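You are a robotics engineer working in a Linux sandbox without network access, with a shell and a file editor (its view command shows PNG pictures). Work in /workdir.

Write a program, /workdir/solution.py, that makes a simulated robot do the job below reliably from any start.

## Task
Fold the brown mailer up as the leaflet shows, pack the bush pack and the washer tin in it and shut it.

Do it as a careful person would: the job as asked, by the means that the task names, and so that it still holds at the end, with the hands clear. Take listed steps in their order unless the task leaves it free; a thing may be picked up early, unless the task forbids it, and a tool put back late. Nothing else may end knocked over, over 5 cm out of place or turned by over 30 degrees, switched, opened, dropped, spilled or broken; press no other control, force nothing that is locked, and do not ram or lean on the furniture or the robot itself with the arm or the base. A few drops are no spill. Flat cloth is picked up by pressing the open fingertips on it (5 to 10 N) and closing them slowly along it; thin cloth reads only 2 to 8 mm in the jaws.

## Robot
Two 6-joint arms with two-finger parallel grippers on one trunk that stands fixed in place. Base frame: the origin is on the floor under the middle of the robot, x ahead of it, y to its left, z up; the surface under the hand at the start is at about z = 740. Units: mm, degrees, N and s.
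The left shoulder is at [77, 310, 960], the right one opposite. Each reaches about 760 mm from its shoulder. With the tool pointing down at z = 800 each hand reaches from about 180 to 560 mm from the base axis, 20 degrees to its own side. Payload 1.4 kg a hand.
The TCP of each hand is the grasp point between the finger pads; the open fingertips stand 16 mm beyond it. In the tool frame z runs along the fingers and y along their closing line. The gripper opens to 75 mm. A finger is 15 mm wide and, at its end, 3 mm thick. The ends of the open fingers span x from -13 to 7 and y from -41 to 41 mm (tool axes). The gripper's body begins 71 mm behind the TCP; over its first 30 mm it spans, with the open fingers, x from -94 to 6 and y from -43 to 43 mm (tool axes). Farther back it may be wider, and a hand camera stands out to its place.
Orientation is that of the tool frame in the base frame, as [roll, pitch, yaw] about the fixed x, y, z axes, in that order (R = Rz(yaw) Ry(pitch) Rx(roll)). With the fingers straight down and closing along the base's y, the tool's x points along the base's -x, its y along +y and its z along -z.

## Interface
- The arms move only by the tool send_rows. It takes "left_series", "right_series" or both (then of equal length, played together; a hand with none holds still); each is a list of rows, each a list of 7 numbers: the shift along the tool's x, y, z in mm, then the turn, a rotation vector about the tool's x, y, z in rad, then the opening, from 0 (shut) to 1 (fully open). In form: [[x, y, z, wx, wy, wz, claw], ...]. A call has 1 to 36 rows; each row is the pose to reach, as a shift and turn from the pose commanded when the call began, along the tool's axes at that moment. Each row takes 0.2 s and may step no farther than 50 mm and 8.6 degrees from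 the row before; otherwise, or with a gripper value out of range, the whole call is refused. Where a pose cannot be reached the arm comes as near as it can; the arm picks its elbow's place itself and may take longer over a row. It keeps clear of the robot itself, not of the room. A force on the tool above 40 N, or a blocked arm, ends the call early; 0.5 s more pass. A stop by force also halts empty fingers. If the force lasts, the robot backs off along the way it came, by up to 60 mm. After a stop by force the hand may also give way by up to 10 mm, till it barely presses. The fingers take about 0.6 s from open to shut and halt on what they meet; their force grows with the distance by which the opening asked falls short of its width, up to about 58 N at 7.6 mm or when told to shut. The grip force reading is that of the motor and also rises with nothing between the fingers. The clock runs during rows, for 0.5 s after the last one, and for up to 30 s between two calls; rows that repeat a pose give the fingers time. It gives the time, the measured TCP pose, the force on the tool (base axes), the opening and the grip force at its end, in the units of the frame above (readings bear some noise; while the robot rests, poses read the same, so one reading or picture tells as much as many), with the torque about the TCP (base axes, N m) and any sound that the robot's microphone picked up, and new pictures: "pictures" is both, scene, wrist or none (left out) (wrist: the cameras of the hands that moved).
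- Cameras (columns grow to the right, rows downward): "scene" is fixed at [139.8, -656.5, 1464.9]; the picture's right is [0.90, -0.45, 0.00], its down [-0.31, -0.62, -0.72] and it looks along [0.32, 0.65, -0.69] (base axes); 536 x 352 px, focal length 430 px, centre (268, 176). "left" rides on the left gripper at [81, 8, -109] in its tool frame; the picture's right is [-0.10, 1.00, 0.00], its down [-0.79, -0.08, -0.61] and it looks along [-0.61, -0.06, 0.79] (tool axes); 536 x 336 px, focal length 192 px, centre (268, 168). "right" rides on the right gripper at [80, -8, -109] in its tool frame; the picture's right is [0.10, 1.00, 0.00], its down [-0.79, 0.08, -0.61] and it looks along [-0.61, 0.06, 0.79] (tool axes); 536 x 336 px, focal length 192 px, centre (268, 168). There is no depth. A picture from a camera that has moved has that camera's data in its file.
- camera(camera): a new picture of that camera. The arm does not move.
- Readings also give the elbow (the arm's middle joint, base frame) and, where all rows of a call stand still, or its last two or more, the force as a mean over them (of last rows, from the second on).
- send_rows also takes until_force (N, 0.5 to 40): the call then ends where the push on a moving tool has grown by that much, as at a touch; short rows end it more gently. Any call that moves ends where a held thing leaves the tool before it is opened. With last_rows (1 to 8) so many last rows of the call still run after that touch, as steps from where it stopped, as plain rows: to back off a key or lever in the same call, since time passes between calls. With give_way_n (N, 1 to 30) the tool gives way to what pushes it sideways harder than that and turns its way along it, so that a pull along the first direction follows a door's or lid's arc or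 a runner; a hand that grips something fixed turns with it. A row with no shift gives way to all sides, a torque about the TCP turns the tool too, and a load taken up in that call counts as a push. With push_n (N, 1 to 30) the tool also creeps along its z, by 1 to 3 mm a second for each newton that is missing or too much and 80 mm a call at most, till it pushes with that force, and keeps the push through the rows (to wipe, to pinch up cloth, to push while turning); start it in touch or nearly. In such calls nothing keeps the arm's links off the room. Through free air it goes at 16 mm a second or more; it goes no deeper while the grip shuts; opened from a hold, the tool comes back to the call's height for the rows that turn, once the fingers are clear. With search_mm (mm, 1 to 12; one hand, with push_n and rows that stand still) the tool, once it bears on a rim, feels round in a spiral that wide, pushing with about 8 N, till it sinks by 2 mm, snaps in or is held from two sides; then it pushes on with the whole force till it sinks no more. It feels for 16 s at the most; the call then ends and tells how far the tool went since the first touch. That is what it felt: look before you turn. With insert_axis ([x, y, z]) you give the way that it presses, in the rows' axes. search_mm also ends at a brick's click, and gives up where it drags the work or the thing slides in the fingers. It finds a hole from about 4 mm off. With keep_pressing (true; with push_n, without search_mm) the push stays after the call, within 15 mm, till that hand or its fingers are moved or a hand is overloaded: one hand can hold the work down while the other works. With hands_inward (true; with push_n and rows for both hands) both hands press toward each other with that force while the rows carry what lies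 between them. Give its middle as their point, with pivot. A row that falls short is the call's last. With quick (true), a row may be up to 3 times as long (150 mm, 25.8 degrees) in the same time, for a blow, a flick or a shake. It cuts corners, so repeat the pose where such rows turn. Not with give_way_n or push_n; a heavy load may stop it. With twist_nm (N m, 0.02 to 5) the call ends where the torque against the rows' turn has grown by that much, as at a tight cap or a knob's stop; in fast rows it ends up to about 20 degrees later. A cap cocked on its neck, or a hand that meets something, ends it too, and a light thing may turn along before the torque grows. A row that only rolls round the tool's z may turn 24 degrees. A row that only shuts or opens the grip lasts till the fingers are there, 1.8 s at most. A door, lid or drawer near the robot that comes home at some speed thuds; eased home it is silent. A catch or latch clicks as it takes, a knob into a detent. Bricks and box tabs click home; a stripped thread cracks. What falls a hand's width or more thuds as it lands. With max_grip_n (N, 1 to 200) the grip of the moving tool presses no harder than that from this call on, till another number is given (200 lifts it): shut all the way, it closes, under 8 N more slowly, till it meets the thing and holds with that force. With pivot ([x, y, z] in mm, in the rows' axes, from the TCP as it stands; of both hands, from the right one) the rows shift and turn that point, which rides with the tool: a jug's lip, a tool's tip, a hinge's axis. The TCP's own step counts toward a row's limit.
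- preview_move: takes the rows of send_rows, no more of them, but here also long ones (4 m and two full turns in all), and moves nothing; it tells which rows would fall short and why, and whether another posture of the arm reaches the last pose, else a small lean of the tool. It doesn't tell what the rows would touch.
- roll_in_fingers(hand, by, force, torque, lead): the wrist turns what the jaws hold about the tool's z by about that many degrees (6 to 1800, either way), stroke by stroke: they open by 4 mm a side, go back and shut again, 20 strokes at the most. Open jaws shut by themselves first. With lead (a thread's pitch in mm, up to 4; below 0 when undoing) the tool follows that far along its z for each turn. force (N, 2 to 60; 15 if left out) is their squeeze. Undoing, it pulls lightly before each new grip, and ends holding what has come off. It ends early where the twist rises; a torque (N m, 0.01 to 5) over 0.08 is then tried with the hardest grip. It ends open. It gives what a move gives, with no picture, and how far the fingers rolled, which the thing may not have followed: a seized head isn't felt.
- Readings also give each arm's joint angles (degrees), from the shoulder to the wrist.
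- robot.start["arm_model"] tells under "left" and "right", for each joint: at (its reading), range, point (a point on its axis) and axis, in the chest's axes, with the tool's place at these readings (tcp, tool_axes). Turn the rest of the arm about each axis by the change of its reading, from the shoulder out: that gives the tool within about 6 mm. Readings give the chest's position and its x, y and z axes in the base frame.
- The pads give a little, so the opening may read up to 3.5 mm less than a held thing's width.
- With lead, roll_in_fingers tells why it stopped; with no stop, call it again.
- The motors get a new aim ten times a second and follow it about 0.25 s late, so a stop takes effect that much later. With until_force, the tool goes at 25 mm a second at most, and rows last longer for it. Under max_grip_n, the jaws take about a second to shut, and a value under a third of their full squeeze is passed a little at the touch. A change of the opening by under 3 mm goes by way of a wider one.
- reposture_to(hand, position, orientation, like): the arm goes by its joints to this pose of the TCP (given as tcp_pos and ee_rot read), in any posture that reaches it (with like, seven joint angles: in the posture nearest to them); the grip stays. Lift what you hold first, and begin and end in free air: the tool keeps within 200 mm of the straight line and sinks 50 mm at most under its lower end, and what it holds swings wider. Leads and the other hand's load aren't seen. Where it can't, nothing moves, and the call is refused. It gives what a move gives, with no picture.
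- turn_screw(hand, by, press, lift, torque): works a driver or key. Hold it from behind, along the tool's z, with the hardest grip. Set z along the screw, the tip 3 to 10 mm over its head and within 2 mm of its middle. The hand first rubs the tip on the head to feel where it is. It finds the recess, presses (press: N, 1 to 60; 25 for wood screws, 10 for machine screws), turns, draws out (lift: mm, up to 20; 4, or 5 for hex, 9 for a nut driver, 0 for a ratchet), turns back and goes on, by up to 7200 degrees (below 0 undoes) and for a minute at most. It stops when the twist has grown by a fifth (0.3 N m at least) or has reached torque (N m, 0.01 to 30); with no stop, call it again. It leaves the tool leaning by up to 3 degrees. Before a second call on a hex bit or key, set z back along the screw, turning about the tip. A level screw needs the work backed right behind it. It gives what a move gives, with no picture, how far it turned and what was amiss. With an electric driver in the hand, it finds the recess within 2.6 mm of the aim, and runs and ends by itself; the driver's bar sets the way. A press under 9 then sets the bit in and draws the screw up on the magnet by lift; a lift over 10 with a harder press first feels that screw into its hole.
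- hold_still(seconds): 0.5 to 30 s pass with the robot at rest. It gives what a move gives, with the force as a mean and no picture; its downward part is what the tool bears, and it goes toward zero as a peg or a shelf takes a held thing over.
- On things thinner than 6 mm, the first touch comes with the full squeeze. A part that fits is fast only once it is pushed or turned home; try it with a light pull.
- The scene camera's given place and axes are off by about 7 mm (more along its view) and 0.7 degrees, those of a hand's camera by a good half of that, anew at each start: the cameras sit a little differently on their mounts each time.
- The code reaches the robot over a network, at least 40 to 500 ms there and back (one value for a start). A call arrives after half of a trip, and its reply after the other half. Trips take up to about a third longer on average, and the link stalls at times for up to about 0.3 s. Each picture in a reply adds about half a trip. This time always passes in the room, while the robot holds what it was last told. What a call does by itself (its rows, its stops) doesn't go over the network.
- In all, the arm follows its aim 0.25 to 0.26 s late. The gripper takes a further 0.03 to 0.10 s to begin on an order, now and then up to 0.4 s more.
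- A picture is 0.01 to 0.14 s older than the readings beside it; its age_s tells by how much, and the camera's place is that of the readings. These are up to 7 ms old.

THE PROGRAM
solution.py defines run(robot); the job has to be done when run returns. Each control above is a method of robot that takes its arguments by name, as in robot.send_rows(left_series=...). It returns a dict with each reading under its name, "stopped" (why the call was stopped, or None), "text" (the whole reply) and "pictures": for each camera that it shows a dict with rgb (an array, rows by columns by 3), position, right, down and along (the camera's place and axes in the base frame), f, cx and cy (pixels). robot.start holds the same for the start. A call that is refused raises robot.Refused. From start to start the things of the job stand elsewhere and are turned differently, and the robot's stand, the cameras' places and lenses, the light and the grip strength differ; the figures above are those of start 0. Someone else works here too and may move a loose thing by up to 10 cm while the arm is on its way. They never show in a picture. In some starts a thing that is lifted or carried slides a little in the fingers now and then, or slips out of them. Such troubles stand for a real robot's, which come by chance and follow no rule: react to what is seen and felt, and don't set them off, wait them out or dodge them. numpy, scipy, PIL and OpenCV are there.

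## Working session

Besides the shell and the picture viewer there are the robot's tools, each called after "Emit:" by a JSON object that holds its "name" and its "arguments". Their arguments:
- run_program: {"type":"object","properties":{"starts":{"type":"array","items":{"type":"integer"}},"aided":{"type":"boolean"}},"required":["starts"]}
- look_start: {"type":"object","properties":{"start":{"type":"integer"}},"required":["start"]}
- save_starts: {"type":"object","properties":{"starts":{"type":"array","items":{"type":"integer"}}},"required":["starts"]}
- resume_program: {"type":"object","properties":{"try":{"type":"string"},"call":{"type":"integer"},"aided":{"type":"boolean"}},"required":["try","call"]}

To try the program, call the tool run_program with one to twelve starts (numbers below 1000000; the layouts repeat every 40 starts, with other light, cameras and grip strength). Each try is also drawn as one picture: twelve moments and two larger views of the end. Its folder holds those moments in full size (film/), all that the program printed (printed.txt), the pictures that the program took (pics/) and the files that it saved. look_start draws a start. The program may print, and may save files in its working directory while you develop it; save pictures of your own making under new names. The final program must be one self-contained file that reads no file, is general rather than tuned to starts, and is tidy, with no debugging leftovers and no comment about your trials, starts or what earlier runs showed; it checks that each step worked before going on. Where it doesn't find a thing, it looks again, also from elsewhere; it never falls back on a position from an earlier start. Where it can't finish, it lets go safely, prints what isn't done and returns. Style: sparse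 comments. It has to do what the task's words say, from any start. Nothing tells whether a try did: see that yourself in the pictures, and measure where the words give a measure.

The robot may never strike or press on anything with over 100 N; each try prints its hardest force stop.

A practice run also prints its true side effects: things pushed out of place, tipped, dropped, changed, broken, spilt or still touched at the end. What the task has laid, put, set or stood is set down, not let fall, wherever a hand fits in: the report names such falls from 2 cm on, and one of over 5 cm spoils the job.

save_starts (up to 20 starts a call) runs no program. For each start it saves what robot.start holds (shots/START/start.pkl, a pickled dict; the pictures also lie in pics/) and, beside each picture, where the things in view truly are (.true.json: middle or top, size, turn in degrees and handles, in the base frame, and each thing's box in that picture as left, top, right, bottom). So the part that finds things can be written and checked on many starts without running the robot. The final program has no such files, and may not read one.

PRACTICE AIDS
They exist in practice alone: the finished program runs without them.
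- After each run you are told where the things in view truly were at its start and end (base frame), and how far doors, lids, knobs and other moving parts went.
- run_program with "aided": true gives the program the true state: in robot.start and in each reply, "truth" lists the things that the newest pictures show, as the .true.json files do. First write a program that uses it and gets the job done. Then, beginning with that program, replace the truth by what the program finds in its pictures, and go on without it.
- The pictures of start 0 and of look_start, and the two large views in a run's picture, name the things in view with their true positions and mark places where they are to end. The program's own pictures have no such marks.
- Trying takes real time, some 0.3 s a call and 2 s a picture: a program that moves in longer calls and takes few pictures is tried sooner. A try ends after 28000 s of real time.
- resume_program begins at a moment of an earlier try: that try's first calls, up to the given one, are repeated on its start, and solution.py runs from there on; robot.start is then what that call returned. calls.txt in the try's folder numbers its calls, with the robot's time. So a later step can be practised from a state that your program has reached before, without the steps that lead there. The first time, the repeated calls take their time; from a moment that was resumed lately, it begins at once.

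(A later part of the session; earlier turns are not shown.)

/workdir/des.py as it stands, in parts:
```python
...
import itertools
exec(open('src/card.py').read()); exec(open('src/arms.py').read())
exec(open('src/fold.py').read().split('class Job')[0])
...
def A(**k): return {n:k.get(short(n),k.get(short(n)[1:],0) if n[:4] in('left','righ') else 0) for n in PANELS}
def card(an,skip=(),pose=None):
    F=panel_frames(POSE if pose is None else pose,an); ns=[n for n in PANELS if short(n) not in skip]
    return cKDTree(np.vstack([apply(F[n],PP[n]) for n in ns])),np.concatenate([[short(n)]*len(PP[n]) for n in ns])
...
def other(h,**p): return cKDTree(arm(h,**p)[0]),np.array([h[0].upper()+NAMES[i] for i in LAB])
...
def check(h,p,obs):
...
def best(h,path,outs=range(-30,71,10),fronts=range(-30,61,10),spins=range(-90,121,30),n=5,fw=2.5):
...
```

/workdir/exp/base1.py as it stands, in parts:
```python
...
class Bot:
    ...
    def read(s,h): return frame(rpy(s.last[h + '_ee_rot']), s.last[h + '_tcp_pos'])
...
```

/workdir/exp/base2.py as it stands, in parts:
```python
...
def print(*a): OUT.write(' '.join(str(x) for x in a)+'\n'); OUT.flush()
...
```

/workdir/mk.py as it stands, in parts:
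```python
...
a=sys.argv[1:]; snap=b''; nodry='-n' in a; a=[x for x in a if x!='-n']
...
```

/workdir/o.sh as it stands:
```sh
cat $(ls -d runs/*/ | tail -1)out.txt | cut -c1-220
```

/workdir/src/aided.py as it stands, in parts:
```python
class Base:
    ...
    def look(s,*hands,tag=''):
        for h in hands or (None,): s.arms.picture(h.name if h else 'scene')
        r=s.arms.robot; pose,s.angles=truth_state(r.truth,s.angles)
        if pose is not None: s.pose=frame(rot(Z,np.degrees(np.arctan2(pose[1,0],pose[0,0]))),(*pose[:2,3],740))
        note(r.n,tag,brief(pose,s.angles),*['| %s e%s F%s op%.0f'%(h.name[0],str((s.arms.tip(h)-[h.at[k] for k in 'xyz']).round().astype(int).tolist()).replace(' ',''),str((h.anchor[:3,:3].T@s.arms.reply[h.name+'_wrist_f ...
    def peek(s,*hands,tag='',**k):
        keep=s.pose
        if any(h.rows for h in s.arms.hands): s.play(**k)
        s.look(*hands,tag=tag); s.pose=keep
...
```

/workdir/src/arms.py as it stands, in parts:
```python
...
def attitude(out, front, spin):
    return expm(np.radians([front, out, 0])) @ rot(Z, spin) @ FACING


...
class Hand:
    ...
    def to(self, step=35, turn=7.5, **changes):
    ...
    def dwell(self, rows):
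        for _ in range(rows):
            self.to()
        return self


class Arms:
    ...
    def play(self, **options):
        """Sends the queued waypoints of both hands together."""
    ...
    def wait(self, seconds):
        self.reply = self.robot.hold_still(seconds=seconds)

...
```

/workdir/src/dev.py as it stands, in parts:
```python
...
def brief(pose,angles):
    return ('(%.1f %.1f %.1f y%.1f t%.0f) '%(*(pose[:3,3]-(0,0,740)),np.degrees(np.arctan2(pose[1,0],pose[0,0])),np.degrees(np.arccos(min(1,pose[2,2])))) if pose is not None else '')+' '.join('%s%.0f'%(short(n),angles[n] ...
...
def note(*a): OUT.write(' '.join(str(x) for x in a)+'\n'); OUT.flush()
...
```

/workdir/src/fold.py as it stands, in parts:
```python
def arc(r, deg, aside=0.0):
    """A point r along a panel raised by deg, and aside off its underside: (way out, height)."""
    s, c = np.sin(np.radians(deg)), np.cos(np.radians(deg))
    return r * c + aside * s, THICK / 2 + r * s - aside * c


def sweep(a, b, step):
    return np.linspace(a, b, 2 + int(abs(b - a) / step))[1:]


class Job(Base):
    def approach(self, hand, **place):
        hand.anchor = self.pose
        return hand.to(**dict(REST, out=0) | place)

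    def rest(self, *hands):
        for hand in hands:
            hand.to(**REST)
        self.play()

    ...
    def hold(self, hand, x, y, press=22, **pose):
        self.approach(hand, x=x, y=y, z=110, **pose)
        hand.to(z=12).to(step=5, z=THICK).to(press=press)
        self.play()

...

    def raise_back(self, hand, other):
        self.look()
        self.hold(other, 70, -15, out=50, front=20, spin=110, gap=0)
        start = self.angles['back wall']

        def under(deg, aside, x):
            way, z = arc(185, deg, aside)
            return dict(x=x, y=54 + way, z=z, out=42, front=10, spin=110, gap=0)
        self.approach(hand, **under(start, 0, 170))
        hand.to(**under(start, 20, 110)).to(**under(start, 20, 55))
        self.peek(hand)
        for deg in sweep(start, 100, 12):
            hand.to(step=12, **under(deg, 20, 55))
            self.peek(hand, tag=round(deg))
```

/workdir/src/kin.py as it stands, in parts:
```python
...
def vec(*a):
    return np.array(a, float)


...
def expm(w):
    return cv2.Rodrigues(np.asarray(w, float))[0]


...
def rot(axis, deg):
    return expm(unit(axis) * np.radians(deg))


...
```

```bash
cd /workdir && sed -i "s/        start = self.angles\['back wall'\]/        self.look(hand)\n        start = self.angles['back wall']/" src/fold.py; python3 mk.py 25:54 'rest(R)' 'raise_back(R,L)'
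```

```text
runs/025_start19
58 (30, '', '') (3, 'cam') (11, 'left', [-9.0, 12.0, 94.0, 77.0, 74.0, -8.0])
```

Emit:
{"name": "resume_program", "arguments": {"try": "025_start19", "call": 54, "aided": true}}

```text
start 19: the program ran to its end; ended at 101 s after 22 calls; force stops 0; side effects: mailer is still touched; mailer flap is still touched; picture: runs/026_start19/film.png
truly, at the start (base frame, mm): brown mailer middle [364.0, 47.0, 741.0], turned -93.0 degrees; bush pack middle [583.0, 243.0, 750.0], turned -69.0 degrees; brown mailer inside top [368.0, 47.0, 743.0], turned -93.0 degrees; washer tin middle [488.0, -148.0, 749.0], turned -103.0 degrees; sealing sleeve middle [369.0, 570.0, 749.0], turned -90.0 degrees; blanking slide middle [441.0, 615.0, 799.0], turned -90.0 degrees; sealing sleeve middle [373.0, 510.0, 749.0], turned -90.0 degrees; sealing sleeve middle [373.0, 630.0, 749.0], turned -90.0 degrees; test nipple middle [442.0, 530.0, 766.0], turned -90.0 degrees; blanking slide middle [489.0, 615.0, 799.0], turned -90.0 degrees; test nipple middle [490.0, 530.0, 766.0], turned -90.0 degrees; nipple holder middle [490.0, 530.0, 750.0], turned -90.0 degrees; slide holder middle [490.0, 615.0, 755.0], turned -90.0 degrees; blanking slide middle [537.0, 615.0, 799.0], turned -90.0 degrees; test nipple middle [538.0, 530.0, 766.0], turned -90.0 degrees; clamp bar middle [330.0, 860.0, 746.0], turned -90.0 degrees
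truly, at the end (base frame, mm): brown mailer middle [370.0, 7.0, 745.0], turned -88.0 degrees; bush pack middle [583.0, 243.0, 750.0], turned -69.0 degrees; brown mailer inside top [374.0, 7.0, 747.0], turned -88.0 degrees; washer tin middle [492.0, -151.0, 749.0], turned -105.0 degrees; brown mailer left outer wall middle [366.0, 128.0, 741.0], turned to 2.8 degrees (shut 90.0, open 0.0); brown mailer right lid wing middle [417.0, -87.0, 867.0], turned to 0.2 degrees (shut 90.0, open 0.0); brown mailer left back ear middle [420.0, 119.0, 772.0], turned to -1.2 degrees (shut 90.0, open 0.0); brown mailer left front ear middle [284.0, 113.0, 752.0], turned to 1.1 degrees (shut 90.0, open 0.0); brown mailer left wall top middle [365.0, 163.0, 741.0], turned to -0.1 degrees (shut 90.0, open 0.0); brown mailer tuck flap middle [402.0, 17.0, 942.0], turned to -2.1 degrees (shut 90.0, open 0.0); brown mailer back wall middle [423.0, 10.0, 778.0], turned to 91.7 degrees (shut 90.0, open 0.0); brown mailer front wall middle [286.0, 4.0, 757.0], turned to 20.1 degrees (shut 90.0, open 0.0); brown mailer lid middle [414.0, 14.0, 862.0], turned to 7.3 degrees (shut 90.0, open 0.0); brown mailer left inner wall middle [364.0, 199.0, 742.0], turned to -0.0 degrees (shut 90.0, open 0.0); brown mailer left lid wing middle [411.0, 114.0, 857.0], turned to 0.1 degrees (shut 90.0, open 0.0); brown mailer right back ear middle [427.0, -99.0, 782.0], turned to -0.2 degrees (shut 90.0, open 0.0)
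truly, parts that move: brown mailer right front ear turns from 90 (shut) to 0 (open) degrees: 0 at the start, 0 to 0 on the way, 0 at the end; brown mailer front wall turns from 90 (shut) to 0 (open) degrees: 20.3 at the start, 20.1 to 20.3 on the way, 20.1 at the end; brown mailer right outer wall turns from 90 (shut) to 0 (open) degrees: 0.7 at the start, 0 to 0.8 on the way, 0 at the end; brown mailer right wall top turns from 90 (shut) to 0 (open) degrees: -0 at the start, -0 to 0.3 on the way, 0.3 at the end; brown mailer right inner wall turns from 90 (shut) to 0 (open) degrees: -0 at the start, -0 to -0 on the way, -0 at the end; brown mailer left front ear turns from 90 (shut) to 0 (open) degrees: 0 at the start, -0.8 to 1.1 on the way, 1.1 at the end; brown mailer right back ear turns from 90 (shut) to 0 (open) degrees: 0.2 at the start, -0.2 to 9.1 on the way, -0.2 at the end; brown mailer back wall turns from 90 (shut) to 0 (open) degrees: -0 at the start, -0 to 91.7 on the way, 91.7 at the end
```

```bash
cd /workdir && sh o.sh
```

```text
== rest(R)
   snap 56 t 79.7
== raise_back(R,L)
57  (369.2 5.9 21.7 y-91.4 t23) F20 B23
59  (365.4 5.8 0.1 y-91.6 t0) F20 B24 | r e[2,1,-1] F[-1,-1,0] op75
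61  (368.9 6.3 0.1 y-89.0 t0) F20 B24 | r e[6,6,1] F[5,-5,0] op0
63 35 (369.7 6.4 0.0 y-88.5 t0) F20 B33 | r e[5,6,-2] F[0,8,-2] op0
65 46 (369.9 6.7 0.2 y-88.2 t0) F20 B42 Lid3 | r e[5,4,-4] F[1,6,-1] op0
67 57 (370.1 6.7 1.3 y-88.2 t1) F20 B51 Lid5 | r e[5,2,-3] F[1,6,-1] op0
69 67 (370.3 6.6 1.7 y-88.1 t1) F20 B60 Lid7 lO2 | r e[5,2,-4] F[1,6,0] op0
71 78 (370.2 6.7 2.7 y-88.1 t2) F20 B71 Lid7 lO2 | r e[5,3,-3] F[1,6,0] op0
73 89 (370.1 6.6 3.2 y-88.1 t2) F20 B81 Lid8 lO2 | r e[6,4,-3] F[1,5,1] op0
75 100 (370.2 6.7 4.0 y-88.1 t3) F20 B92 Lid8 Tk-2 lO3 | r e[7,7,-2] F[2,5,1] op0
   snap 76 t 100.7
```

```bash
cd /workdir && cat > t.py <<'E'
from des import *
H=other('left',x=145,y=0,z=3,out=35,spin=90,gap=75)
print(check('left',dict(x=145,y=0,z=3,out=35,spin=90,gap=75),[card(A(F=20,B=b),('lO','lT','lI')) for b in (60,90,110,130,150,165)]))
print('back');
for b in (60,90,120,145,165):
    w,z=arc(180,b,8); print(b,check('right',dict(x=50,y=54+w,z=z,gap=0,out=42,front=10,spin=110),[card(A(F=20,B=b)),H]))
print('front')
best('right',[(dict(x=-25,y=-54-arc(r,b,a)[0],z=arc(r,b,a)[1],gap=0),[card(A(F=b,B=87),('F',)),H]) for b,r,a in ((20,62,15),(60,55,8),(100,50,5),(160,50,2))],n=6,spins=(-90,0,90))
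H=other('left',x=40,y=-10,z=3,out=35,spin=90,gap=50)
print('holder'); best('left',[(dict(x=40,y=-5,z=3,gap=50),[card(A(F=92,B=88),('base',))])],fronts=(0,),spins=(-90,90),n=4)
best('left',[(dict(x=30,y=-5,z=3,gap=0),[card(A(F=92,B=88),('base',))])],n=4)
for sg,nm in ((-1,'rfe'),(1,'rbe')):
  for e in (0,90,150):
    w,v=arc(38,e,5); print(nm,e)
    best('right',[(dict(x=84.8+w,y=sg*(55.4-v),z=10,gap=0),[card(A(F=92,B=88,**{nm:e})),H])],outs=(20,30,40,50),fronts=(-20,-10,0,10,20,30),n=3,fw=4)
E
time python3 t.py
```

```text
(48, [(-1, 'tip-/table'), (1, 'fin+/lW'), (1, 'rack+/lW')], array([ 17.,  31., 124.,  14.,  57., -69.]))
back
60 (29, [(0, 'tip+/Tk'), (2, 'fin-/Tk'), (39, 'rack+/Tk')], array([ 20.,  34.,  84.,  35.,  55., -82.]))
90 (41, [(0, 'tip+/Tk'), (1, 'fin-/Tk'), (35, 'rack-/Tk')], array([ 24.,  14., 106.,  30.,  57., -77.]))
120 (45, [(5, 'tip+/Tk'), (5, 'fin+/Tk'), (39, 'rack-/Tk')], array([ 32.,  -2., 130.,  18.,  61., -69.]))
145 (27, [(5, 'tip+/Tk'), (17, 'fin+/Tk'), (48, 'rack-/Tk')], array([ 40.,  -7., 148.,   2.,  66., -62.]))
165 (16, [(4, 'tip+/Tk'), (21, 'fin+/Tk'), (16, 'plate/trunk')], array([ 45.,   2., 159., -20.,  69., -58.]))
front
(20, 20, 90) (23, 44, [(30, 'fin+/table'), (23, 'plate/trunk')])
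(30, 20, 90) (21, 34, [(27, 'fin+/table'), (21, 'plate/trunk')])
(40, 10, 90) (17, 49, [(36, 'fin+/base'), (17, 'j5/Tk')])
(30, 10, 90) (17, 45, [(40, 'fin+/base'), (17, 'j5/Tk')])
(20, 10, 90) (17, 40, [(36, 'fin+/Lfin-'), (17, 'j5/Tk')])
(40, 20, 90) (17, 26, [(23, 'fin+/table'), (17, 'motor/trunk')])
holder
(40, 0, 90) (2, 47, [(1, 'fin-/F'), (2, 'j5/Tk')])
(50, 0, 90) (2, 45, [(1, 'fin-/lfe'), (2, 'plate/lfe')])
(30, 0, 90) (2, 44, [(1, 'fin-/F'), (2, 'j5/Tk')])
(20, 0, 90) (1, 40, [(1, 'fin-/F'), (1, 'j5/Tk')])
(0, 10, 90) (8, 34, [(11, 'fin-/F'), (8, 'j5/Tk')])
(10, 10, 90) (6, 39, [(11, 'fin-/F'), (6, 'rack+/F')])
(30, 10, 90) (3, 48, [(10, 'fin-/F'), (3, 'rack+/F')])
(20, 10, 90) (3, 44, [(10, 'fin-/F'), (3, 'rack+/F')])
rfe 0
(20, 30, 90) (43, 16, [(15, 'fin-/rfe'), (43, 'motor/trunk')])
(30, 20, 90) (40, 18, [(10, 'fin-/rfe'), (44, 'rack-/rfe')])
(30, 20, 120) (40, 13, [(10, 'fin-/rfe'), (44, 'rack+/rfe')])
rfe 90
(30, 10, -60) (32, 39, [(12, 'fin+/rfe'), (32, 'rack+/rI')])
(40, 20, -30) (31, 33, [(16, 'fin+/rfe'), (31, 'plate/rW')])
(30, 20, -60) (31, 31, [(12, 'fin+/rfe'), (31, 'plate/rI')])
rfe 150
(40, 0, -90) (12, 6, [(3, 'fin-/F'), (12, 'rack+/rI')])
(50, 10, 0) (11, 41, [(3, 'fin+/rfe'), (11, 'plate/rW')])
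(40, 0, -60) (9, 37, [(5, 'fin-/rfe'), (9, 'plate/rI')])
rbe 0
(50, 0, 0) (30, 35, [(8, 'fin+/rbe'), (30, 'plate/rI')])
(50, -10, 30) (30, 28, [(10, 'fin+/rbe'), (30, 'plate/table')])
(40, 30, -30) (28, 42, [(7, 'fin+/rbe'), (30, 'plate/rI')])
rbe 90
(40, 30, -30) (24, 32, [(18, 'fin+/rbe'), (24, 'rack-/rfe')])
(40, 10, 120) (20, 28, [(7, 'fin-/rbe'), (20, 'rack-/rfe')])
(50, 10, 120) (20, 27, [(10, 'fin-/rbe'), (20, 'plate/rfe')])
rbe 150
(40, 20, 90) (12, 40, [(11, 'fin-/rbe'), (12, 'plate/rfe')])
(50, 30, -30) (9, 35, [(10, 'fin+/B'), (9, 'plate/rW')])
(50, 20, 90) (5, 36, [(15, 'fin-/rbe'), (5, 'cam/rI')])
real	0m15.025s
user	0m15.076s
sys	0m0.060s
```

```bash
cd /workdir && cat > t.py <<'E'
from des import *
cs=[card(A(F=20,B=b),('lO','lT','lI')) for b in (60,90,110,130,150,165)]
for x in (170,190): print(check('left',dict(x=x,y=0,z=3,out=35,spin=90,gap=75),cs))
H=other('left',x=180,y=0,z=3,out=35,spin=90,gap=75)
for sg,nm in ((-1,'rfe'),(1,'rbe')):
  for es in ((0,45,90,120,150),):
    print(nm,es)
    best('right',[(dict(x=84.8+arc(38,e,5)[0],y=sg*(55.4-arc(38,e,5)[1]),z=24,gap=0),[card(A(F=92,B=87,**{nm:e}),(nm,)),H]) for e in es],outs=(0,20,30,40,50,60),fronts=(-20,-10,0,10,20,30,40),n=5,fw=3)
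print('lift inner')
c=card(A(F=92,B=88,fe=90,be=90),('rO','rT','rI'))
for y in (-10,-35):
  for fr in (0,10,20): print(y,fr,[check('right',dict(x=151,y=y,z=3,out=-a,front=fr,off=36,gap=72),[c])[1][2] for a in (0,20,30,40)])
print('pinch holder'); 
best('left',[(dict(x=30,y=-54,z=40,gap=g),[card(A(F=90,B=88),('F',))]) for g in (3,)],fronts=(0,),spins=(-90,90),n=4)
E
time python3 t.py
```

```text
(43, [(-1, 'tip-/table'), (10, 'fin+/lW'), (12, 'rack+/lW')], array([ 13.,  30., 125.,  16.,  56., -75.]))
(39, [(-1, 'tip-/table'), (23, 'fin+/table'), (31, 'rack+/lW')], array([  9.,  30., 125.,  18.,  56., -79.]))
rfe (0, 45, 90, 120, 150)
(50, 0, 90) (18, 41, [(6, 'fin+/F'), (23, 'cam/rI')])
(40, -10, -90) (17, 16, [(21, 'fin+/rI'), (17, 'plate/rW')])
(40, 0, -60) (15, 37, [(5, 'fin-/F'), (19, 'j5/rW')])
(40, 0, -90) (15, 6, [(5, 'fin-/F'), (17, 'j5/rW')])
(50, 10, -30) (14, 39, [(5, 'fin-/F'), (14, 'plate/rW')])
rbe (0, 45, 90, 120, 150)
(50, 40, -30) (12, 18, [(17, 'fin+/B'), (12, 'plate/rW')])
(60, 30, -30) (11, 23, [(26, 'fin-/rT'), (11, 'plate/rI')])
(60, 10, 120) (9, 36, [(19, 'fin-/B'), (9, 'plate/rW')])
(40, 20, 120) (9, 35, [(20, 'fin+/F'), (9, 'plate/rfe')])
(50, 20, 90) (8, 32, [(25, 'fin+/rfe'), (8, 'plate/rfe')])
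lift inner
-10 0 [(10, 'rack+/rW'), (1, 'motor/rW'), (1, 'j4/Tk'), (1, 'bracket/Lid')]
-10 10 [(2, 'rack+/rW'), (1, 'j5/Lid'), (0, 'j5/Lid'), (1, 'rack+/rW')]
-10 20 [(12, 'rack+/rW'), (2, 'j5/Lid'), (1, 'j5/Lid'), (0, 'j5/Lid')]
-35 0 [(10, 'rack+/rW'), (1, 'bracket/Tk'), (1, 'j5/Tk'), (1, 'rack+/rbe')]
-35 10 [(20, 'plate/rW'), (2, 'j5/rW'), (1, 'j5/Tk'), (1, 'rack+/F')]
-35 20 [(36, 'plate/rW'), (16, 'rack+/F'), (1, 'rack+/rfe'), (1, 'rack+/rfe')]
pinch holder
(-10, 0, 90) (42, 27, [(40, 'fin+/rfe'), (42, 'j5/rW')])
(10, 0, 90) (27, 39, [(43, 'fin+/lfe'), (27, 'j5/Tk')])
(0, 0, 90) (27, 33, [(48, 'fin+/lfe'), (27, 'j5/Tk')])
(40, 0, 90) (25, 46, [(21, 'fin+/lfe'), (25, 'j5/Tk')])
real	0m9.504s
user	0m9.654s
sys	0m0.040s
```

```bash
cd /workdir && python3 - <<'E'
s=open('src/arms.py').read()
s=s.replace("expm(np.radians([front, out, 0])) @ rot(Z, spin)","rot(Y, out) @ rot(X, front) @ rot(Z, spin)")
open('src/arms.py','w').write(s)
s=open('src/fold.py').read()
s=s[:s.index("    def raise_back(")]+'''    def release(self, hand):
        hand.to(press=0, fx=0, fy=0).to(z=hand.at['z'] + 10).to(x=hand.at['x'] + 60, z=110)
        self.play()

    def swing_lid(self, hand, top, hold):
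        def behind(deg, aside, x):
            way, z = arc(182, deg, aside)
            return dict(x=x, y=54 + way, z=z, out=42, front=10, spin=105, gap=0)

        self.look(hand)
        start = self.angles['back wall']
        self.approach(hand, **behind(start, 10, 170))
        hand.to(**behind(start, 35, 120)).to(**behind(start, 35, 50))
        for deg in sweep(start, top, 7):
            hand.to(**behind(deg, np.interp(deg, (60, 110), (20, 4)), 50))
        self.peek(hand, tag='top')
        self.arms.wait(hold)
        for deg in sweep(top, 0.5 * top, 10):
            hand.to(**behind(deg, np.interp(deg, (60, 110), (30, 4)), 50))
        hand.to(x=170)
        self.rest(hand)

    def raise_back(self, hand, other):
        self.look()
        self.hold(other, 65, -15, out=45, front=22, spin=100, gap=15)
        self.swing_lid(hand, 105, 3)
        self.release(other)

    def crease_back(self, hand, other):
        self.look(other)
        self.hold(other, 190, 0, out=30, spin=90)
        self.swing_lid(hand, 162, 9)
        self.look(hand)

    def crease_front(self, hand, other):
        def behind(deg, r, aside, **more):
            way, z = arc(r, deg, aside)
            return dict(x=-30, y=-54 - way, z=max(z, 3), out=25, front=18, spin=90, gap=0) | more

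        start = self.angles['front wall']
        self.approach(hand, **behind(0, 78, 0, z=120, front=0))
        hand.to(**behind(0, 78, 0, z=40, front=10)).to(**behind(0, 78, 0, z=5, front=12)).to(step=8, **behind(0, 55, 0, z=5))
        self.peek(hand)
        for deg in sweep(0, 165, 10):
            hand.to(**behind(deg, np.interp(deg, (0, 40, 90), (55, 45, 48)), 0))
            if deg % 40 < 10: self.peek(hand, tag=round(deg))
        self.peek(hand, tag='top')
        self.arms.wait(9)
        for deg in sweep(165, 100, 15):
            hand.to(**behind(deg, 52, 0))
        hand.to(z=130, front=0)
        self.rest(hand)
        self.release(other)
        self.look(hand, other)

    def pinch_front(self, hand):
        self.look(hand)
        self.approach(hand, x=70, y=-60, z=130, out=35, spin=90, gap=45)
        hand.to(x=38, y=-54, z=85).to(step=15, z=38).to(gap=0).dwell(2)
        self.peek(hand)

    def fold_ear(self, hand, way, top=170):
        lean = dict(out=50, front=0, spin=90) if way < 0 else dict(out=52, front=16, spin=85)

        def behind(deg, aside, **more):
            along, inward = arc(36, deg, aside)
            return dict(x=84.8 + along, y=way * (55.4 - inward), z=24, gap=0, **lean) | more

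        self.approach(hand, **behind(0, 16, x=200, z=110))
        hand.to(x=165, z=40).to(**behind(0, 16))
        self.peek(hand)
        for deg in sweep(0, top, 14):
            hand.to(**behind(deg, 5))
            if deg % 52 < 13: self.peek(hand, tag=round(deg))
        self.peek(hand, tag='top')
        self.arms.wait(8)
        for deg in sweep(top, 85, 20):
            hand.to(**behind(deg, 6))
        hand.to(x=170, z=80, y=0)
        self.peek(hand)
'''
open('src/fold.py','w').write(s)
E
python3 mk.py 25:54 'rest(R)' 'raise_back(R,L)' 'crease_back(R,L)' 'crease_front(R,L)' 'pinch_front(L)' 'fold_ear(R,1)' 'fold_ear(R,-1)'
```

```text
runs/025_start19
58 (30, '', '') (7, 'fin-') (11, 'left', [-8.0, 12.0, 94.0, 77.0, 74.0, -8.0])
64 (30, '', '') (7, 'fin-') (24, 'left', [25.0, 11.0, 151.0, -24.0, 63.0, -51.0])
```

Emit:
{"name": "resume_program", "arguments": {"try": "025_start19", "call": 54, "aided": true}}

```text
start 19: the program ran to its end; ended at 147 s after 35 calls; force stops 1, the hardest at 43 N; side effects: mailer front is still touched; mailer left inner is still touched; picture: runs/027_start19/film.png
truly, at the start (base frame, mm): brown mailer middle [364.0, 47.0, 741.0], turned -93.0 degrees; bush pack middle [583.0, 243.0, 750.0], turned -69.0 degrees; brown mailer inside top [368.0, 47.0, 743.0], turned -93.0 degrees; washer tin middle [488.0, -148.0, 749.0], turned -103.0 degrees; sealing sleeve middle [369.0, 570.0, 749.0], turned -90.0 degrees; blanking slide middle [441.0, 615.0, 799.0], turned -90.0 degrees; sealing sleeve middle [373.0, 510.0, 749.0], turned -90.0 degrees; sealing sleeve middle [373.0, 630.0, 749.0], turned -90.0 degrees; test nipple middle [442.0, 530.0, 766.0], turned -90.0 degrees; blanking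 slide middle [489.0, 615.0, 799.0], turned -90.0 degrees; test nipple middle [490.0, 530.0, 766.0], turned -90.0 degrees; nipple holder middle [490.0, 530.0, 750.0], turned -90.0 degrees; slide holder middle [490.0, 615.0, 755.0], turned -90.0 degrees; blanking slide middle [537.0, 615.0, 799.0], turned -90.0 degrees; test nipple middle [538.0, 530.0, 766.0], turned -90.0 degrees; clamp bar middle [330.0, 860.0, 746.0], turned -90.0 degrees
truly, at the end (base frame, mm): brown mailer middle [375.0, 9.0, 741.0], turned -86.0 degrees; bush pack middle [583.0, 243.0, 750.0], turned -69.0 degrees; brown mailer inside top [379.0, 9.0, 743.0], turned -86.0 degrees; washer tin middle [492.0, -151.0, 749.0], turned -105.0 degrees; brown mailer left inner wall middle [361.0, 200.0, 741.0], turned to 0.6 degrees (shut 90.0, open 0.0); brown mailer front wall middle [346.0, 7.0, 762.0], turned to 139.3 degrees (shut 90.0, open 0.0); brown mailer left wall top middle [363.0, 165.0, 741.0], turned to -0.6 degrees (shut 90.0, open 0.0); brown mailer left outer wall middle [366.0, 130.0, 742.0], turned to 0.0 degrees (shut 90.0, open 0.0); brown mailer left front ear middle [335.0, 115.0, 764.0], turned to -6.2 degrees (shut 90.0, open 0.0); brown mailer back wall middle [434.0, 13.0, 774.0], turned to 81.7 degrees (shut 90.0, open 0.0); brown mailer left back ear middle [426.0, 122.0, 772.0], turned to -1.1 degrees (shut 90.0, open 0.0); brown mailer lid middle [429.0, 13.0, 857.0], turned to 18.4 degrees (shut 90.0, open 0.0); brown mailer right front ear middle [351.0, -102.0, 764.0], turned to -6.2 degrees (shut 90.0, open 0.0); brown mailer left lid wing middle [422.0, 114.0, 857.0], turned to -0.7 degrees (shut 90.0, open 0.0); brown mailer right outer wall middle [384.0, -112.0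, 741.0], turned to 0.0 degrees (shut 90.0, open 0.0); brown mailer right back ear middle [442.0, -95.0, 772.0], turned to -1.1 degrees (shut 90.0, open 0.0)
truly, parts that move: brown mailer right back ear turns from 90 (shut) to 0 (open) degrees: -0.2 at the start, -1.1 to -0.2 on the way, -1.1 at the end; brown mailer right outer wall turns from 90 (shut) to 0 (open) degrees: 0.1 at the start, 0 to 0.7 on the way, 0 at the end; brown mailer right wall top turns from 90 (shut) to 0 (open) degrees: 0.3 at the start, 0 to 0.3 on the way, 0.2 at the end; brown mailer right lid wing turns from 90 (shut) to 0 (open) degrees: 0.2 at the start, 0.2 to 0.2 on the way, 0.2 at the end; brown mailer right front ear turns from 90 (shut) to 0 (open) degrees: 0 at the start, -6.2 to 0 on the way, -6.2 at the end; brown mailer right inner wall turns from 90 (shut) to 0 (open) degrees: -0 at the start, -0.3 to -0 on the way, -0.1 at the end; brown mailer back wall turns from 90 (shut) to 0 (open) degrees: 23.3 at the start, 23.3 to 116.2 on the way, 81.7 at the end; brown mailer lid turns from 90 (shut) to 0 (open) degrees: -0.4 at the start, -0.7 to 35.2 on the way, 18.4 at the end
```

```bash
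cd /workdir && sh o.sh
```

```text
== rest(R)
   snap 56 t 79.7
== raise_back(R,L)
57  (369.2 5.9 21.7 y-91.4 t23) F20 B23
59  (365.3 5.8 0.1 y-91.4 t0) F20 B24 | r e[1,0,0] F[-1,-2,0] op75
61 top (371.9 8.9 -0.0 y-86.6 t0) F20 B28 | r e[1,0,-1] F[-2,4,-1] op0
   snap 65 t 105.0
== crease_back(R,L)
66  (371.9 8.9 0.1 y-86.6 t0) F20 B28 | l e[1,0,-1] F[-1,0,-2] op15
68  (372.0 8.9 0.2 y-86.5 t0) F20 B28 | r e[-1,2,-1] F[-1,0,-1] op75
71 top (372.2 8.9 0.2 y-86.4 t0) F20 B28 Lid35 lbe-3 | r e[-2,4,4] F[0,0,4] op0
74  (372.2 8.7 0.2 y-86.5 t0) F20 B82 Lid18 | r e[0,1,0] F[1,4,1] op75
   snap 75 t 135.1
== crease_front(R,L)
77  (372.3 8.7 0.2 y-86.4 t0) F19 B82 Lid18 | r e[1,-6,-1] F[-1,-2,2] op0
79 10 (372.3 8.7 0.2 y-86.4 t0) F20 B82 Lid18 | r e[0,-8,-4] F[0,-4,-2] op0
81 49 (374.8 8.9 0.2 y-85.8 t0) F45 B82 Lid18 | r e[2,-13,-5] F[-1,-3,-4] op0
83 87 (375.1 8.8 0.2 y-85.7 t0) F76 B82 Lid18 | r e[2,-12,-3] F[2,-6,2] op0
85 126 (375.1 8.8 -0.0 y-85.7 t0) F113 B82 Lid18 | r e[0,-12,-3] F[3,-8,3] op0
  ! 86 stops so far: 1, the hardest at 43 N | stopped in row 4 (right hand): the force on the tool passed its limit at 43 N (the readings are from after the stop); the commanded pose is now the measured one
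SETBACK stopped in row 4 (right hand): the force on the tool passed its limit at 43 N (the readings are from after the stop); the commanded pose is now the measured one
89  (375.1 9.0 -0.1 y-85.7 t0) F139 B82 Lid18 rfe-6 lfe-6 | l e[-2,-2,1] F[3,2,12] op75 | r e[0,-19,13] F[1,-4,11] op0
```

```bash
cd /workdir && cat > t.py <<'E'
from des import *
H=other('left',x=190,y=0,z=3,out=30,spin=90,gap=75)
P=lambda b,r,a,x=50:dict(x=x,y=54+arc(r,b,a)[0],z=arc(r,b,a)[1],gap=0)
best('right',[(P(b,182,30),[card(A(F=20,B=b)),H]) for b in (15,25,60)],outs=(40,50,60),spins=(-90,-60,-30,0,30))
for b,r in ((80,182),(105,182),(115,130),(125,90),(135,58),(148,55)):
    print(b,r); best('right',[(P(b,r,15 if b<100 else 6),[card(A(F=20,B=b,Lid=4)),H])],outs=(20,30,40,50),fronts=(-20,-10,0,10,20),spins=(-90,-60,-30,0),n=3)
E
time python3 t.py
```

```text
(40, 40, 0) (2.5, 32, [(1, 'fin+/Tk'), (4, 'plate/rW')])
(50, 30, 30) (2.5, 27, [(1, 'fin+/Lid'), (7, 'cam/rbe')])
(40, 30, 0) (2.5, 25, [(1, 'fin+/Tk'), (8, 'plate/rW')])
(40, 30, 30) (2.5, 25, [(1, 'fin+/Lid'), (18, 'cam/rbe')])
(60, 20, 30) (2.5, 21, [(1, 'fin+/rW'), (13, 'rack+/rW')])
80 182
(50, -10, -90) (42.5, 22, [(17, 'fin-/Tk'), (43, 'rack-/Tk')])
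(50, -10, -30) (42.5, 12, [(17, 'fin-/Tk'), (48, 'rack-/Tk')])
(50, -10, -60) (40.0, 17, [(16, 'fin-/Tk'), (46, 'rack-/Tk')])
105 182
(40, -20, -90) (53, 14, [(25, 'fin-/Tk'), (53, 'rack+/Tk')])
(50, -20, -60) (52, 14, [(23, 'fin-/Tk'), (52, 'rack+/rW')])
(30, -10, 0) (50.0, 19, [(20, 'fin-/Tk'), (52, 'rack-/Tk')])
115 130
(30, -20, 0) (54, 15, [(25, 'fin-/Lid'), (54, 'rack+/rW')])
(20, -10, 0) (51, 25, [(22, 'fin-/Lid'), (51, 'cam/Tk')])
(30, -20, -30) (51, 17, [(24, 'fin-/Lid'), (51, 'rack+/rW')])
125 90
(20, -20, 0) (56, 16, [(27, 'fin-/Lid'), (56, 'cam/Tk')])
(30, -20, 0) (55, 21, [(25, 'fin-/Lid'), (55, 'rack+/rW')])
(20, -20, -30) (55, 18, [(27, 'fin-/Lid'), (55, 'rack+/rW')])
135 58
(20, -20, -60) (72, 25, [(29, 'fin-/rbe'), (72, 'rack-/table')])
(20, -20, -30) (70.0, 21, [(28, 'fin-/Lid'), (72, 'rack+/table')])
(20, -20, 0) (70.0, 18, [(28, 'fin-/Lid'), (76, 'rack+/table')])
148 55
(20, -10, -30) (72.5, 32, [(29, 'fin-/Lid'), (73, 'rack+/table')])
(20, -10, 0) (70.0, 29, [(28, 'fin-/Lid'), (83, 'rack+/table')])
(20, -10, -60) (67.5, 35, [(27, 'fin-/rbe'), (74, 'rack+/table')])
real	0m4.298s
user	0m4.383s
sys	0m0.056s
```

```bash
cd /workdir && cat > t.py <<'E'
from des import *
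H=other('left',x=65,y=-15,z=3,out=45,front=22,spin=100,gap=15)
P=lambda b,r,a,x=58:dict(x=x,y=54+arc(r,b,a)[0],z=arc(r,b,a)[1],gap=0)
for o,f,s in ((50,20,0),(50,10,-30),(50,10,-60),(50,0,-60)):
  print(o,f,s)
  for b in (15,25,60,85,105):
    m,c,q=check('right',P(b,195,22 if b<70 else 8)|dict(out=o,front=f,spin=s),[card(A(F=20,B=b),('Tk',)),H]); print('  ',b,m,c[1:],check('right',P(b,195,22 if b<70 else 8)|dict(out=o,front=f,spin=s),[card(A(F=20,B=b))])[1][0])
E
time python3 t.py
```

```text
50 20 0
   15 14 [(13, 'fin+/Lid'), (25, 'rack+/rW')] (2, 'tip+/Tk')
   25 17 [(16, 'fin-/Lid'), (31, 'rack+/rW')] (1, 'tip+/Tk')
   60 29 [(27, 'fin-/Lid'), (54, 'rack+/rW')] (1, 'tip+/Tk')
   85 42 [(37, 'fin-/Lid'), (156, 'upper/trunk')] (1, 'tip+/Tk')
   105 49 [(41, 'fin-/Lid'), (129, 'cam/trunk')] (1, 'tip-/Tk')
50 10 -30
   15 -13 [(9, 'fin-/Lid'), (21, 'plate/rW')] (1, 'tip+/Tk')
   25 -5 [(19, 'fin-/Lid'), (31, 'plate/rW')] (1, 'tip+/Tk')
   60 21 [(33, 'fin-/Lid'), (59, 'plate/rW')] (3, 'tip+/Tk')
   85 37 [(39, 'fin-/Lid'), (152, 'upper/trunk')] (1, 'tip-/Tk')
   105 43 [(41, 'fin-/Lid'), (159, 'upper/trunk')] (1, 'tip-/Tk')
50 10 -60
   15 3 [(15, 'fin-/table'), (7, 'plate/table')] (1, 'tip+/Tk')
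   25 9 [(21, 'fin-/Lid'), (30, 'plate/rW')] (1, 'tip+/Tk')
   60 26 [(35, 'fin-/Lid'), (51, 'plate/rW')] (3, 'tip-/Tk')
   85 32 [(35, 'fin-/Lid'), (58, 'rack+/rW')] (1, 'tip-/Tk')
   105 29 [(35, 'fin-/Lid'), (56, 'rack+/rW')] (1, 'tip-/Tk')
50 0 -60
   15 -48 [(2, 'fin-/rW'), (9, 'plate/table')] (0, 'tip-/Lid')
   25 -39 [(10, 'fin-/rW'), (30, 'rack+/rW')] (1, 'tip-/Lid')
   60 12 [(39, 'fin-/Lid'), (136, 'plate/table')] (6, 'tip-/Tk')
   85 32 [(37, 'fin-/Lid'), (148, 'upper/trunk')] (1, 'tip-/Tk')
   105 39 [(35, 'fin-/Lid'), (56, 'rack+/rW')] (4, 'tip-/Tk')
real	0m0.891s
user	0m1.030s
sys	0m0.064s
```

```bash
cd /workdir && cat > ed.py <<'E'
import re
def put(f,code):
    """replace (or append) methods/functions by name"""
    s=open(f).read()
    ind=re.match(r'\n*( *)',code).group(1)
    for m in re.finditer(rf'^{ind}def (\w+)\(.*?(?=^{ind}def |\Z)',code,re.S|re.M):
        new=m.group(0).rstrip()+'\n'
        o=re.search(rf'^{ind}def {m.group(1)}\([^\n]*\n(?:(?:{ind} +[^\n]*)?\n)*',s,re.M)
        if o: s=s[:o.start()]+new+s[o.start()+len(o.group(0).rstrip())+1:]
        else: s=s.rstrip()+'\n\n'+('' if ind else '\n')+new
    open(f,'w').write(s)
def sub(f,*a):
    s=open(f).read()
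    for x,y in zip(a[::2],a[1::2]):
        assert x in s,x
        s=s.replace(x,y)
    open(f,'w').write(s)
E
python3 - <<'E'
from ed import *
put('src/fold.py','''
    def swing_lid(self, hand, top, hold):
        def behind(deg, clear=0, x=56, load=0):
            r, aside, out, front = (np.interp(deg, (60, 100, 115, 130), v) for v in (
                (195, 190, 120, 56), (22, 9, 8, 4), (50, 50, 40, 28), (20, 8, 0, 0)))
            way, z = arc(r, deg, aside + clear)
            fy, up = arc(0, deg, -load / r)
            return dict(x=x, y=54 + way, z=z, out=out, front=front, spin=0, gap=0, fy=fy, press=1.4 - up)

        self.look(hand)
        start = self.angles['back wall'] if top < 120 else 52
        self.approach(hand, **behind(start, -10, 170))
        hand.to(**behind(start, 12, 100)).to(**behind(start, 12))
        for deg in sweep(start, top, 5):
            hand.to(**behind(deg, load=220))
            if deg > 100 and deg % 15 < 5: self.peek(hand, tag=round(deg))
        self.peek(hand, None, tag='top')
        self.arms.wait(hold)
        for deg in sweep(top, 0.5 * top, 7):
            hand.to(**behind(deg, 6))
        hand.to(x=170)
        self.rest(hand)

    def crease_front(self, hand, other, top=148):
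        def behind(deg, r, load=0, **more):
            way, z = arc(r, deg, 3)
            fy, up = arc(0, deg, load / r)
            return dict(x=-30, y=-54 - way, z=max(z, 5), out=25, front=16, spin=90, gap=0, fy=fy, press=up - 1.4) | more

        self.approach(hand, **behind(0, 78, z=120, front=0))
        hand.to(**behind(0, 78, z=40, front=10)).to(**behind(0, 78, front=12)).to(step=8, **behind(0, 58))
        for deg in sweep(0, top, 10):
            hand.to(**behind(deg, np.interp(deg, (0, 40, 90), (58, 48, 52)), min(220, 5 * deg)))
            if deg > 80 and deg % 20 < 10: self.peek(hand, tag=round(deg))
        self.peek(hand, tag='top')
        self.arms.wait(9)
        for deg in sweep(top, 100, 15):
            hand.to(**behind(deg, 54))
        hand.to(z=130, front=0)
        self.rest(hand)
        self.release(other)
        self.look(hand, other)
''')
sub('src/aided.py',"note(r.n,tag,brief(pose,s.angles)","note(r.n,tag,brief(pose,{t['name'][13:]:t['now'] for t in r.truth if 'now' in t})")
sub('src/fold.py',"self.swing_lid(hand, 162, 9)","self.swing_lid(hand, 148, 9)")
E
python3 mk.py 25:54 'rest(R)' 'raise_back(R,L)' 'crease_back(R,L)' 'crease_front(R,L)' 'pinch_front(L)' 'fold_ear(R,1)' 'fold_ear(R,-1)'
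```

```text
runs/025_start19
58 (30, '', '') (7, 'fin-') (11, 'left', [-8.0, 12.0, 94.0, 77.0, 74.0, -8.0])
66 (30, '', '') (7, 'fin-') (24, 'left', [25.0, 11.0, 151.0, -24.0, 63.0, -51.0])
```

Emit:
{"name": "resume_program", "arguments": {"try": "025_start19", "call": 54, "aided": true}}

```text
start 19: the program ran to its end; ended at 208 s after 76 calls; force stops 0; side effects: mailer front is still touched; picture: runs/028_start19/film.png
truly, at the start (base frame, mm): brown mailer middle [364.0, 47.0, 741.0], turned -93.0 degrees; bush pack middle [583.0, 243.0, 750.0], turned -69.0 degrees; brown mailer inside top [368.0, 47.0, 743.0], turned -93.0 degrees; washer tin middle [488.0, -148.0, 749.0], turned -103.0 degrees; sealing sleeve middle [369.0, 570.0, 749.0], turned -90.0 degrees; blanking slide middle [441.0, 615.0, 799.0], turned -90.0 degrees; sealing sleeve middle [373.0, 510.0, 749.0], turned -90.0 degrees; sealing sleeve middle [373.0, 630.0, 749.0], turned -90.0 degrees; test nipple middle [442.0, 530.0, 766.0], turned -90.0 degrees; blanking slide middle [489.0, 615.0, 799.0], turned -90.0 degrees; test nipple middle [490.0, 530.0, 766.0], turned -90.0 degrees; nipple holder middle [490.0, 530.0, 750.0], turned -90.0 degrees; slide holder middle [490.0, 615.0, 755.0], turned -90.0 degrees; blanking slide middle [537.0, 615.0, 799.0], turned -90.0 degrees; test nipple middle [538.0, 530.0, 766.0], turned -90.0 degrees; clamp bar middle [330.0, 860.0, 746.0], turned -90.0 degrees
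truly, at the end (base frame, mm): brown mailer middle [370.0, 7.0, 741.0], turned -90.0 degrees; bush pack middle [583.0, 243.0, 750.0], turned -69.0 degrees; brown mailer inside top [374.0, 7.0, 743.0], turned -90.0 degrees; washer tin middle [492.0, -151.0, 749.0], turned -105.0 degrees; brown mailer front wall middle [316.0, 7.0, 774.0], turned to 89.7 degrees (shut 90.0, open 0.0); brown mailer left front ear middle [315.0, 116.0, 773.0], turned to -0.7 degrees (shut 90.0, open 0.0); brown mailer right inner wall middle [370.0, -185.0, 742.0], turned to -0.0 degrees (shut 90.0, open 0.0); brown mailer right wall top middle [370.0, -149.0, 742.0], turned to 0.2 degrees (shut 90.0, open 0.0); brown mailer left outer wall middle [370.0, 128.0, 742.0], turned to 0.0 degrees (shut 90.0, open 0.0); brown mailer right outer wall middle [370.0, -114.0, 742.0], turned to 0.1 degrees (shut 90.0, open 0.0); brown mailer right back ear middle [407.0, -78.0, 777.0], turned to 89.4 degrees (shut 90.0, open 0.0); brown mailer right lid wing middle [449.0, -93.0, 856.0], turned to 1.3 degrees (shut 90.0, open 0.0); brown mailer right front ear middle [339.0, -75.0, 773.0], turned to 96.2 degrees (shut 90.0, open 0.0); brown mailer back wall middle [431.0, 8.0, 773.0], turned to 77.3 degrees (shut 90.0, open 0.0); brown mailer left back ear middle [435.0, 116.0, 771.0], turned to -11.8 degrees (shut 90.0, open 0.0); brown mailer lid middle [449.0, 8.0, 856.0], turned to 0.6 degrees (shut 90.0, open 0.0)
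truly, parts that move: brown mailer right back ear turns from 90 (shut) to 0 (open) degrees: -0.2 at the start, -27.1 to 150.8 on the way, 89.4 at the end; brown mailer right outer wall turns from 90 (shut) to 0 (open) degrees: 0.1 at the start, 0 to 0.6 on the way, 0.1 at the end; brown mailer right wall top turns from 90 (shut) to 0 (open) degrees: 0.3 at the start, 0.2 to 0.3 on the way, 0.2 at the end; brown mailer right lid wing turns from 90 (shut) to 0 (open) degrees: 0.2 at the start, 0.2 to 2 on the way, 1.3 at the end; brown mailer right front ear turns from 90 (shut) to 0 (open) degrees: 0 at the start, -13.9 to 161.6 on the way, 96.2 at the end; brown mailer right inner wall turns from 90 (shut) to 0 (open) degrees: -0 at the start, -0 to -0 on the way, -0 at the end; brown mailer back wall turns from 90 (shut) to 0 (open) degrees: 23.3 at the start, 23.3 to 147.6 on the way, 77.3 at the end; brown mailer lid turns from 90 (shut) to 0 (open) degrees: -0.4 at the start, -0.7 to 7.9 on the way, 0.6 at the end
```

```bash
cd /workdir && sh o.sh
```

```text
== rest(R)
   snap 56 t 79.7
== raise_back(R,L)
57  (369.2 5.9 21.7 y-91.4 t23) 
59  (365.1 5.8 0.1 y-91.4 t0) F20 B24 | r e[1,0,0] F[-1,-2,0] op75
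61 105 (366.2 6.2 0.0 y-90.7 t0) F20 B101 Lid8 | r e[1,-2,3] F[0,1,2] op0
63 top (366.2 6.2 0.0 y-90.7 t0) F20 B101 Lid8 | r e[1,-2,3] F[0,1,2] op0
   snap 67 t 104.2
== crease_back(R,L)
68  (366.3 6.1 0.1 y-90.7 t0) F20 B51 | l e[1,0,-1] F[0,0,-2] op15
70  (366.3 6.0 0.2 y-90.7 t0) F20 B50 | r e[0,2,0] F[-1,1,0] op75
72 110 (366.2 6.0 0.1 y-90.7 t0) B106 Lid7 | r e[-1,-3,2] F[2,-2,0] op0
74 124 (366.2 6.0 0.1 y-90.7 t0) B127 Lid5 | r e[2,-6,0] F[1,-4,2] op0
76 138 (366.1 6.1 0.1 y-90.8 t0) B139 Lid2 rbe-4 lbe-4 | r e[1,-5,2] F[1,6,11] op0
79 top (366.2 6.1 0.0 y-90.7 t0) B143 Lid2 rbe-12 lbe-12 | r e[1,-2,5] F[5,4,15] op0
82  (365.8 6.0 0.2 y-90.9 t0) F20 B87 lbe-12 | r e[-1,3,2] F[1,3,1] op74
   snap 83 t 132.9
== crease_front(R,L)
85 89 (368.0 6.2 7.6 y-90.3 t2) F88 B87 rbe-12 lbe-12 lO-2 lT2 lI2 | r e[-2,4,1] F[4,-6,0] op0
87 109 (368.3 6.1 0.9 y-90.2 t0) F104 B87 rbe-12 lbe-12 lO-2 | r e[1,-1,-1] F[3,-7,0] op0
89 128 (368.3 6.0 -0.0 y-90.2 t0) F125 B87 rbe-12 lbe-12 | r e[1,-1,-2] F[3,-7,1] op0
91 148 (368.3 6.0 -0.1 y-90.2 t0) F140 B87 rfe-4 rbe-12 lfe-4 lbe-12 | r e[1,-5,2] F[6,-10,17] op0
92 top (368.2 6.1 -0.1 y-90.2 t0) F140 B87 rfe-5 rbe-12 lfe-5 lbe-12 | r e[1,-5,2] F[6,-10,17] op0
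97  (368.3 6.1 0.2 y-90.2 t0) B87 lbe-12 | r e[1,2,-1] F[-1,-3,0] op75 | l e[-1,1,0] F[-1,0,-2] op75
   snap 98 t 160.8
== pinch_front(L)
99  (368.3 6.1 0.2 y-90.2 t0) B87 lbe-12 | l e[-1,1,0] F[0,0,-1] op75
101  (369.9 6.0 0.3 y-90.0 t0) F90 B85 rbe-12 lbe-12 | l e[0,0,0] F[1,-1,2] op2
   snap 102 t 166.3
== fold_ear(R,1)
104  (371.0 10.1 0.2 y-87.6 t0) F90 B84 rbe-11 rW2 lbe-12 | r e[4,8,3] F[7,-2,5] op0
106 52 (370.7 11.9 0.1 y-86.6 t0) F90 B91 rbe41 lbe-12 | r e[6,6,-2] F[3,1,-1] op0
108 105 (370.5 10.6 0.2 y-87.5 t0) F90 B90 rbe93 lbe-12 | r e[1,0,-1] F[2,-1,2] op0
110 157 (370.9 10.2 0.2 y-87.8 t0) F90 B81 rbe140 | r e[0,-1,2] F[3,-3,2] op0
112 top (371.2 9.9 0.1 y-88.0 t0) F90 B77 rbe150 | r e[-1,-1,1] F[1,-4,3] op0
115  (371.0 8.9 0.2 y-88.9 t0) F90 B77 rbe89 lbe-12 | r e[-1,0,-1] F[-1,1,-2] op0
   snap 116 t 188.2
== fold_ear(R,-1)
118  (371.0 8.6 0.2 y-89.0 t0) F90 B77 rbe89 lbe-12 | r e[0,0,3] F[0,0,2] op0
120 52 (371.0 8.5 0.1 y-88.9 t0) F90 B77 rfe39 rbe89 lbe-12 | r e[1,-5,-1] F[1,-4,2] op0
122 105 (371.1 8.6 0.1 y-88.9 t0) F90 B77 rfe99 rbe89 lbe-12 | r e[3,-5,-2] F[3,-3,2] op0
124 157 (371.0 8.4 0.2 y-89.0 t0) F90 B77 rfe156 rbe89 lbe-12 | r e[2,3,-1] F[1,5,-2] op0
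126 top (370.0 7.8 0.2 y-89.7 t0) F90 B77 rfe161 rbe89 lbe-12 | r e[3,7,0] F[3,5,-1] op0
129  (369.9 7.4 0.2 y-89.9 t0) F90 B77 rfe96 rbe89 lbe-12 | r e[0,1,-2] F[-1,-1,-3] op0
   snap 130 t 208.1
```

```bash
cd /workdir && cat > t.py <<'E'
from des import *
H=other('left',x=38,y=-54,z=38,out=35,spin=90,gap=3)
def P1(th,out,gap):
    w,z=arc(105,th,4); return dict(x=88.2+w,z=max(z,6),out=out,gap=gap,off=gap/2)
def P2(ph):
    w,z=arc(35,90+ph,5); I=vec(85+w,64+z); O=vec(91,min(48,I[1])); out=min(60,np.degrees(np.arctan2(I[1]-O[1],O[0]-I[0]))); g=np.linalg.norm(I-O)
    return dict(x=I[0],z=I[1],out=out,gap=g,off=g/2)
for y,fr in ((-15,25),(0,25),(-15,15)):
  print(y,fr)
  for p,an in [(P1(0,50,0),{}),(P1(45,60,0),dict(rO=45))]+[(P2(ph),dict(rO=90,rT=min(90,ph),rI=max(0,ph-90))) for ph in (0,45,90,120,150,180)]:
    m,c,q=check('right',p|dict(y=y,front=fr),[card(A(F=90,B=87,rfe=90,rbe=90,**an),('rO','rT','rI')),H]); print('  ',{k:int(v) for k,v in p.items()} if y==-15 and fr==25 else '',m,c[1:])
E
time python3 t.py
```

```text
-15 25
   {'x': 193, 'z': 6, 'out': 50, 'gap': 0, 'off': 0} 30 [(16, 'fin-/table'), (21, 'plate/table')]
   {'x': 165, 'z': 72, 'out': 60, 'gap': 0, 'off': 0} 27 [(79, 'fin-/table'), (58, 'cam/trunk')]
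   {'x': 90, 'z': 100, 'out': 60, 'gap': 52, 'off': 26} 24 [(48, 'fin+/rW'), (58, 'rack+/rW')]
   {'x': 63, 'z': 93, 'out': 59, 'gap': 53, 'off': 26} 24 [(27, 'fin-/rfe'), (40, 'rack+/rW')]
   {'x': 50, 'z': 70, 'out': 28, 'gap': 46, 'off': 23} 36 [(19, 'fin-/rfe'), (30, 'rack+/rW')]
   {'x': 52, 'z': 52, 'out': 6, 'gap': 39, 'off': 19} 49 [(13, 'fin-/rfe'), (30, 'plate/Tk')]
   {'x': 63, 'z': 37, 'out': 0, 'gap': 27, 'off': 13} 49 [(6, 'fin-/rfe'), (16, 'j5/Lj5')]
   {'x': 80, 'z': 30, 'out': 0, 'gap': 11, 'off': 5} 50 [(5, 'fin+/rfe'), (23, 'j5/Tk')]
0 25
    33 [(16, 'fin-/table'), (21, 'plate/table')]
    30 [(79, 'fin-/table'), (72, 'plate/table')]
    27 [(34, 'fin+/rW'), (51, 'rack+/rW')]
    28 [(23, 'fin+/rW'), (30, 'rack+/rW')]
    39 [(18, 'fin+/Lid'), (15, 'rack+/rW')]
    49 [(15, 'fin-/rW'), (15, 'plate/Tk')]
    47 [(8, 'fin-/rfe'), (10, 'j5/Tk')]
    48 [(5, 'fin+/rfe'), (7, 'j5/Tk')]
-15 15
    37 [(18, 'fin-/table'), (25, 'plate/table')]
    28 [(81, 'fin-/table'), (73, 'cam/trunk')]
    33 [(32, 'fin+/rW'), (42, 'rack+/rW')]
    34 [(18, 'fin+/rW'), (20, 'rack+/rW')]
    46 [(12, 'fin+/rW'), (12, 'rack+/rW')]
    45 [(12, 'fin-/rW'), (4, 'j5/Tk')]
    44 [(7, 'fin-/rfe'), (1, 'j5/Tk')]
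    45 [(5, 'fin+/rfe'), (2, 'j5/Tk')]
real	0m1.278s
user	0m1.178s
sys	0m0.144s
```

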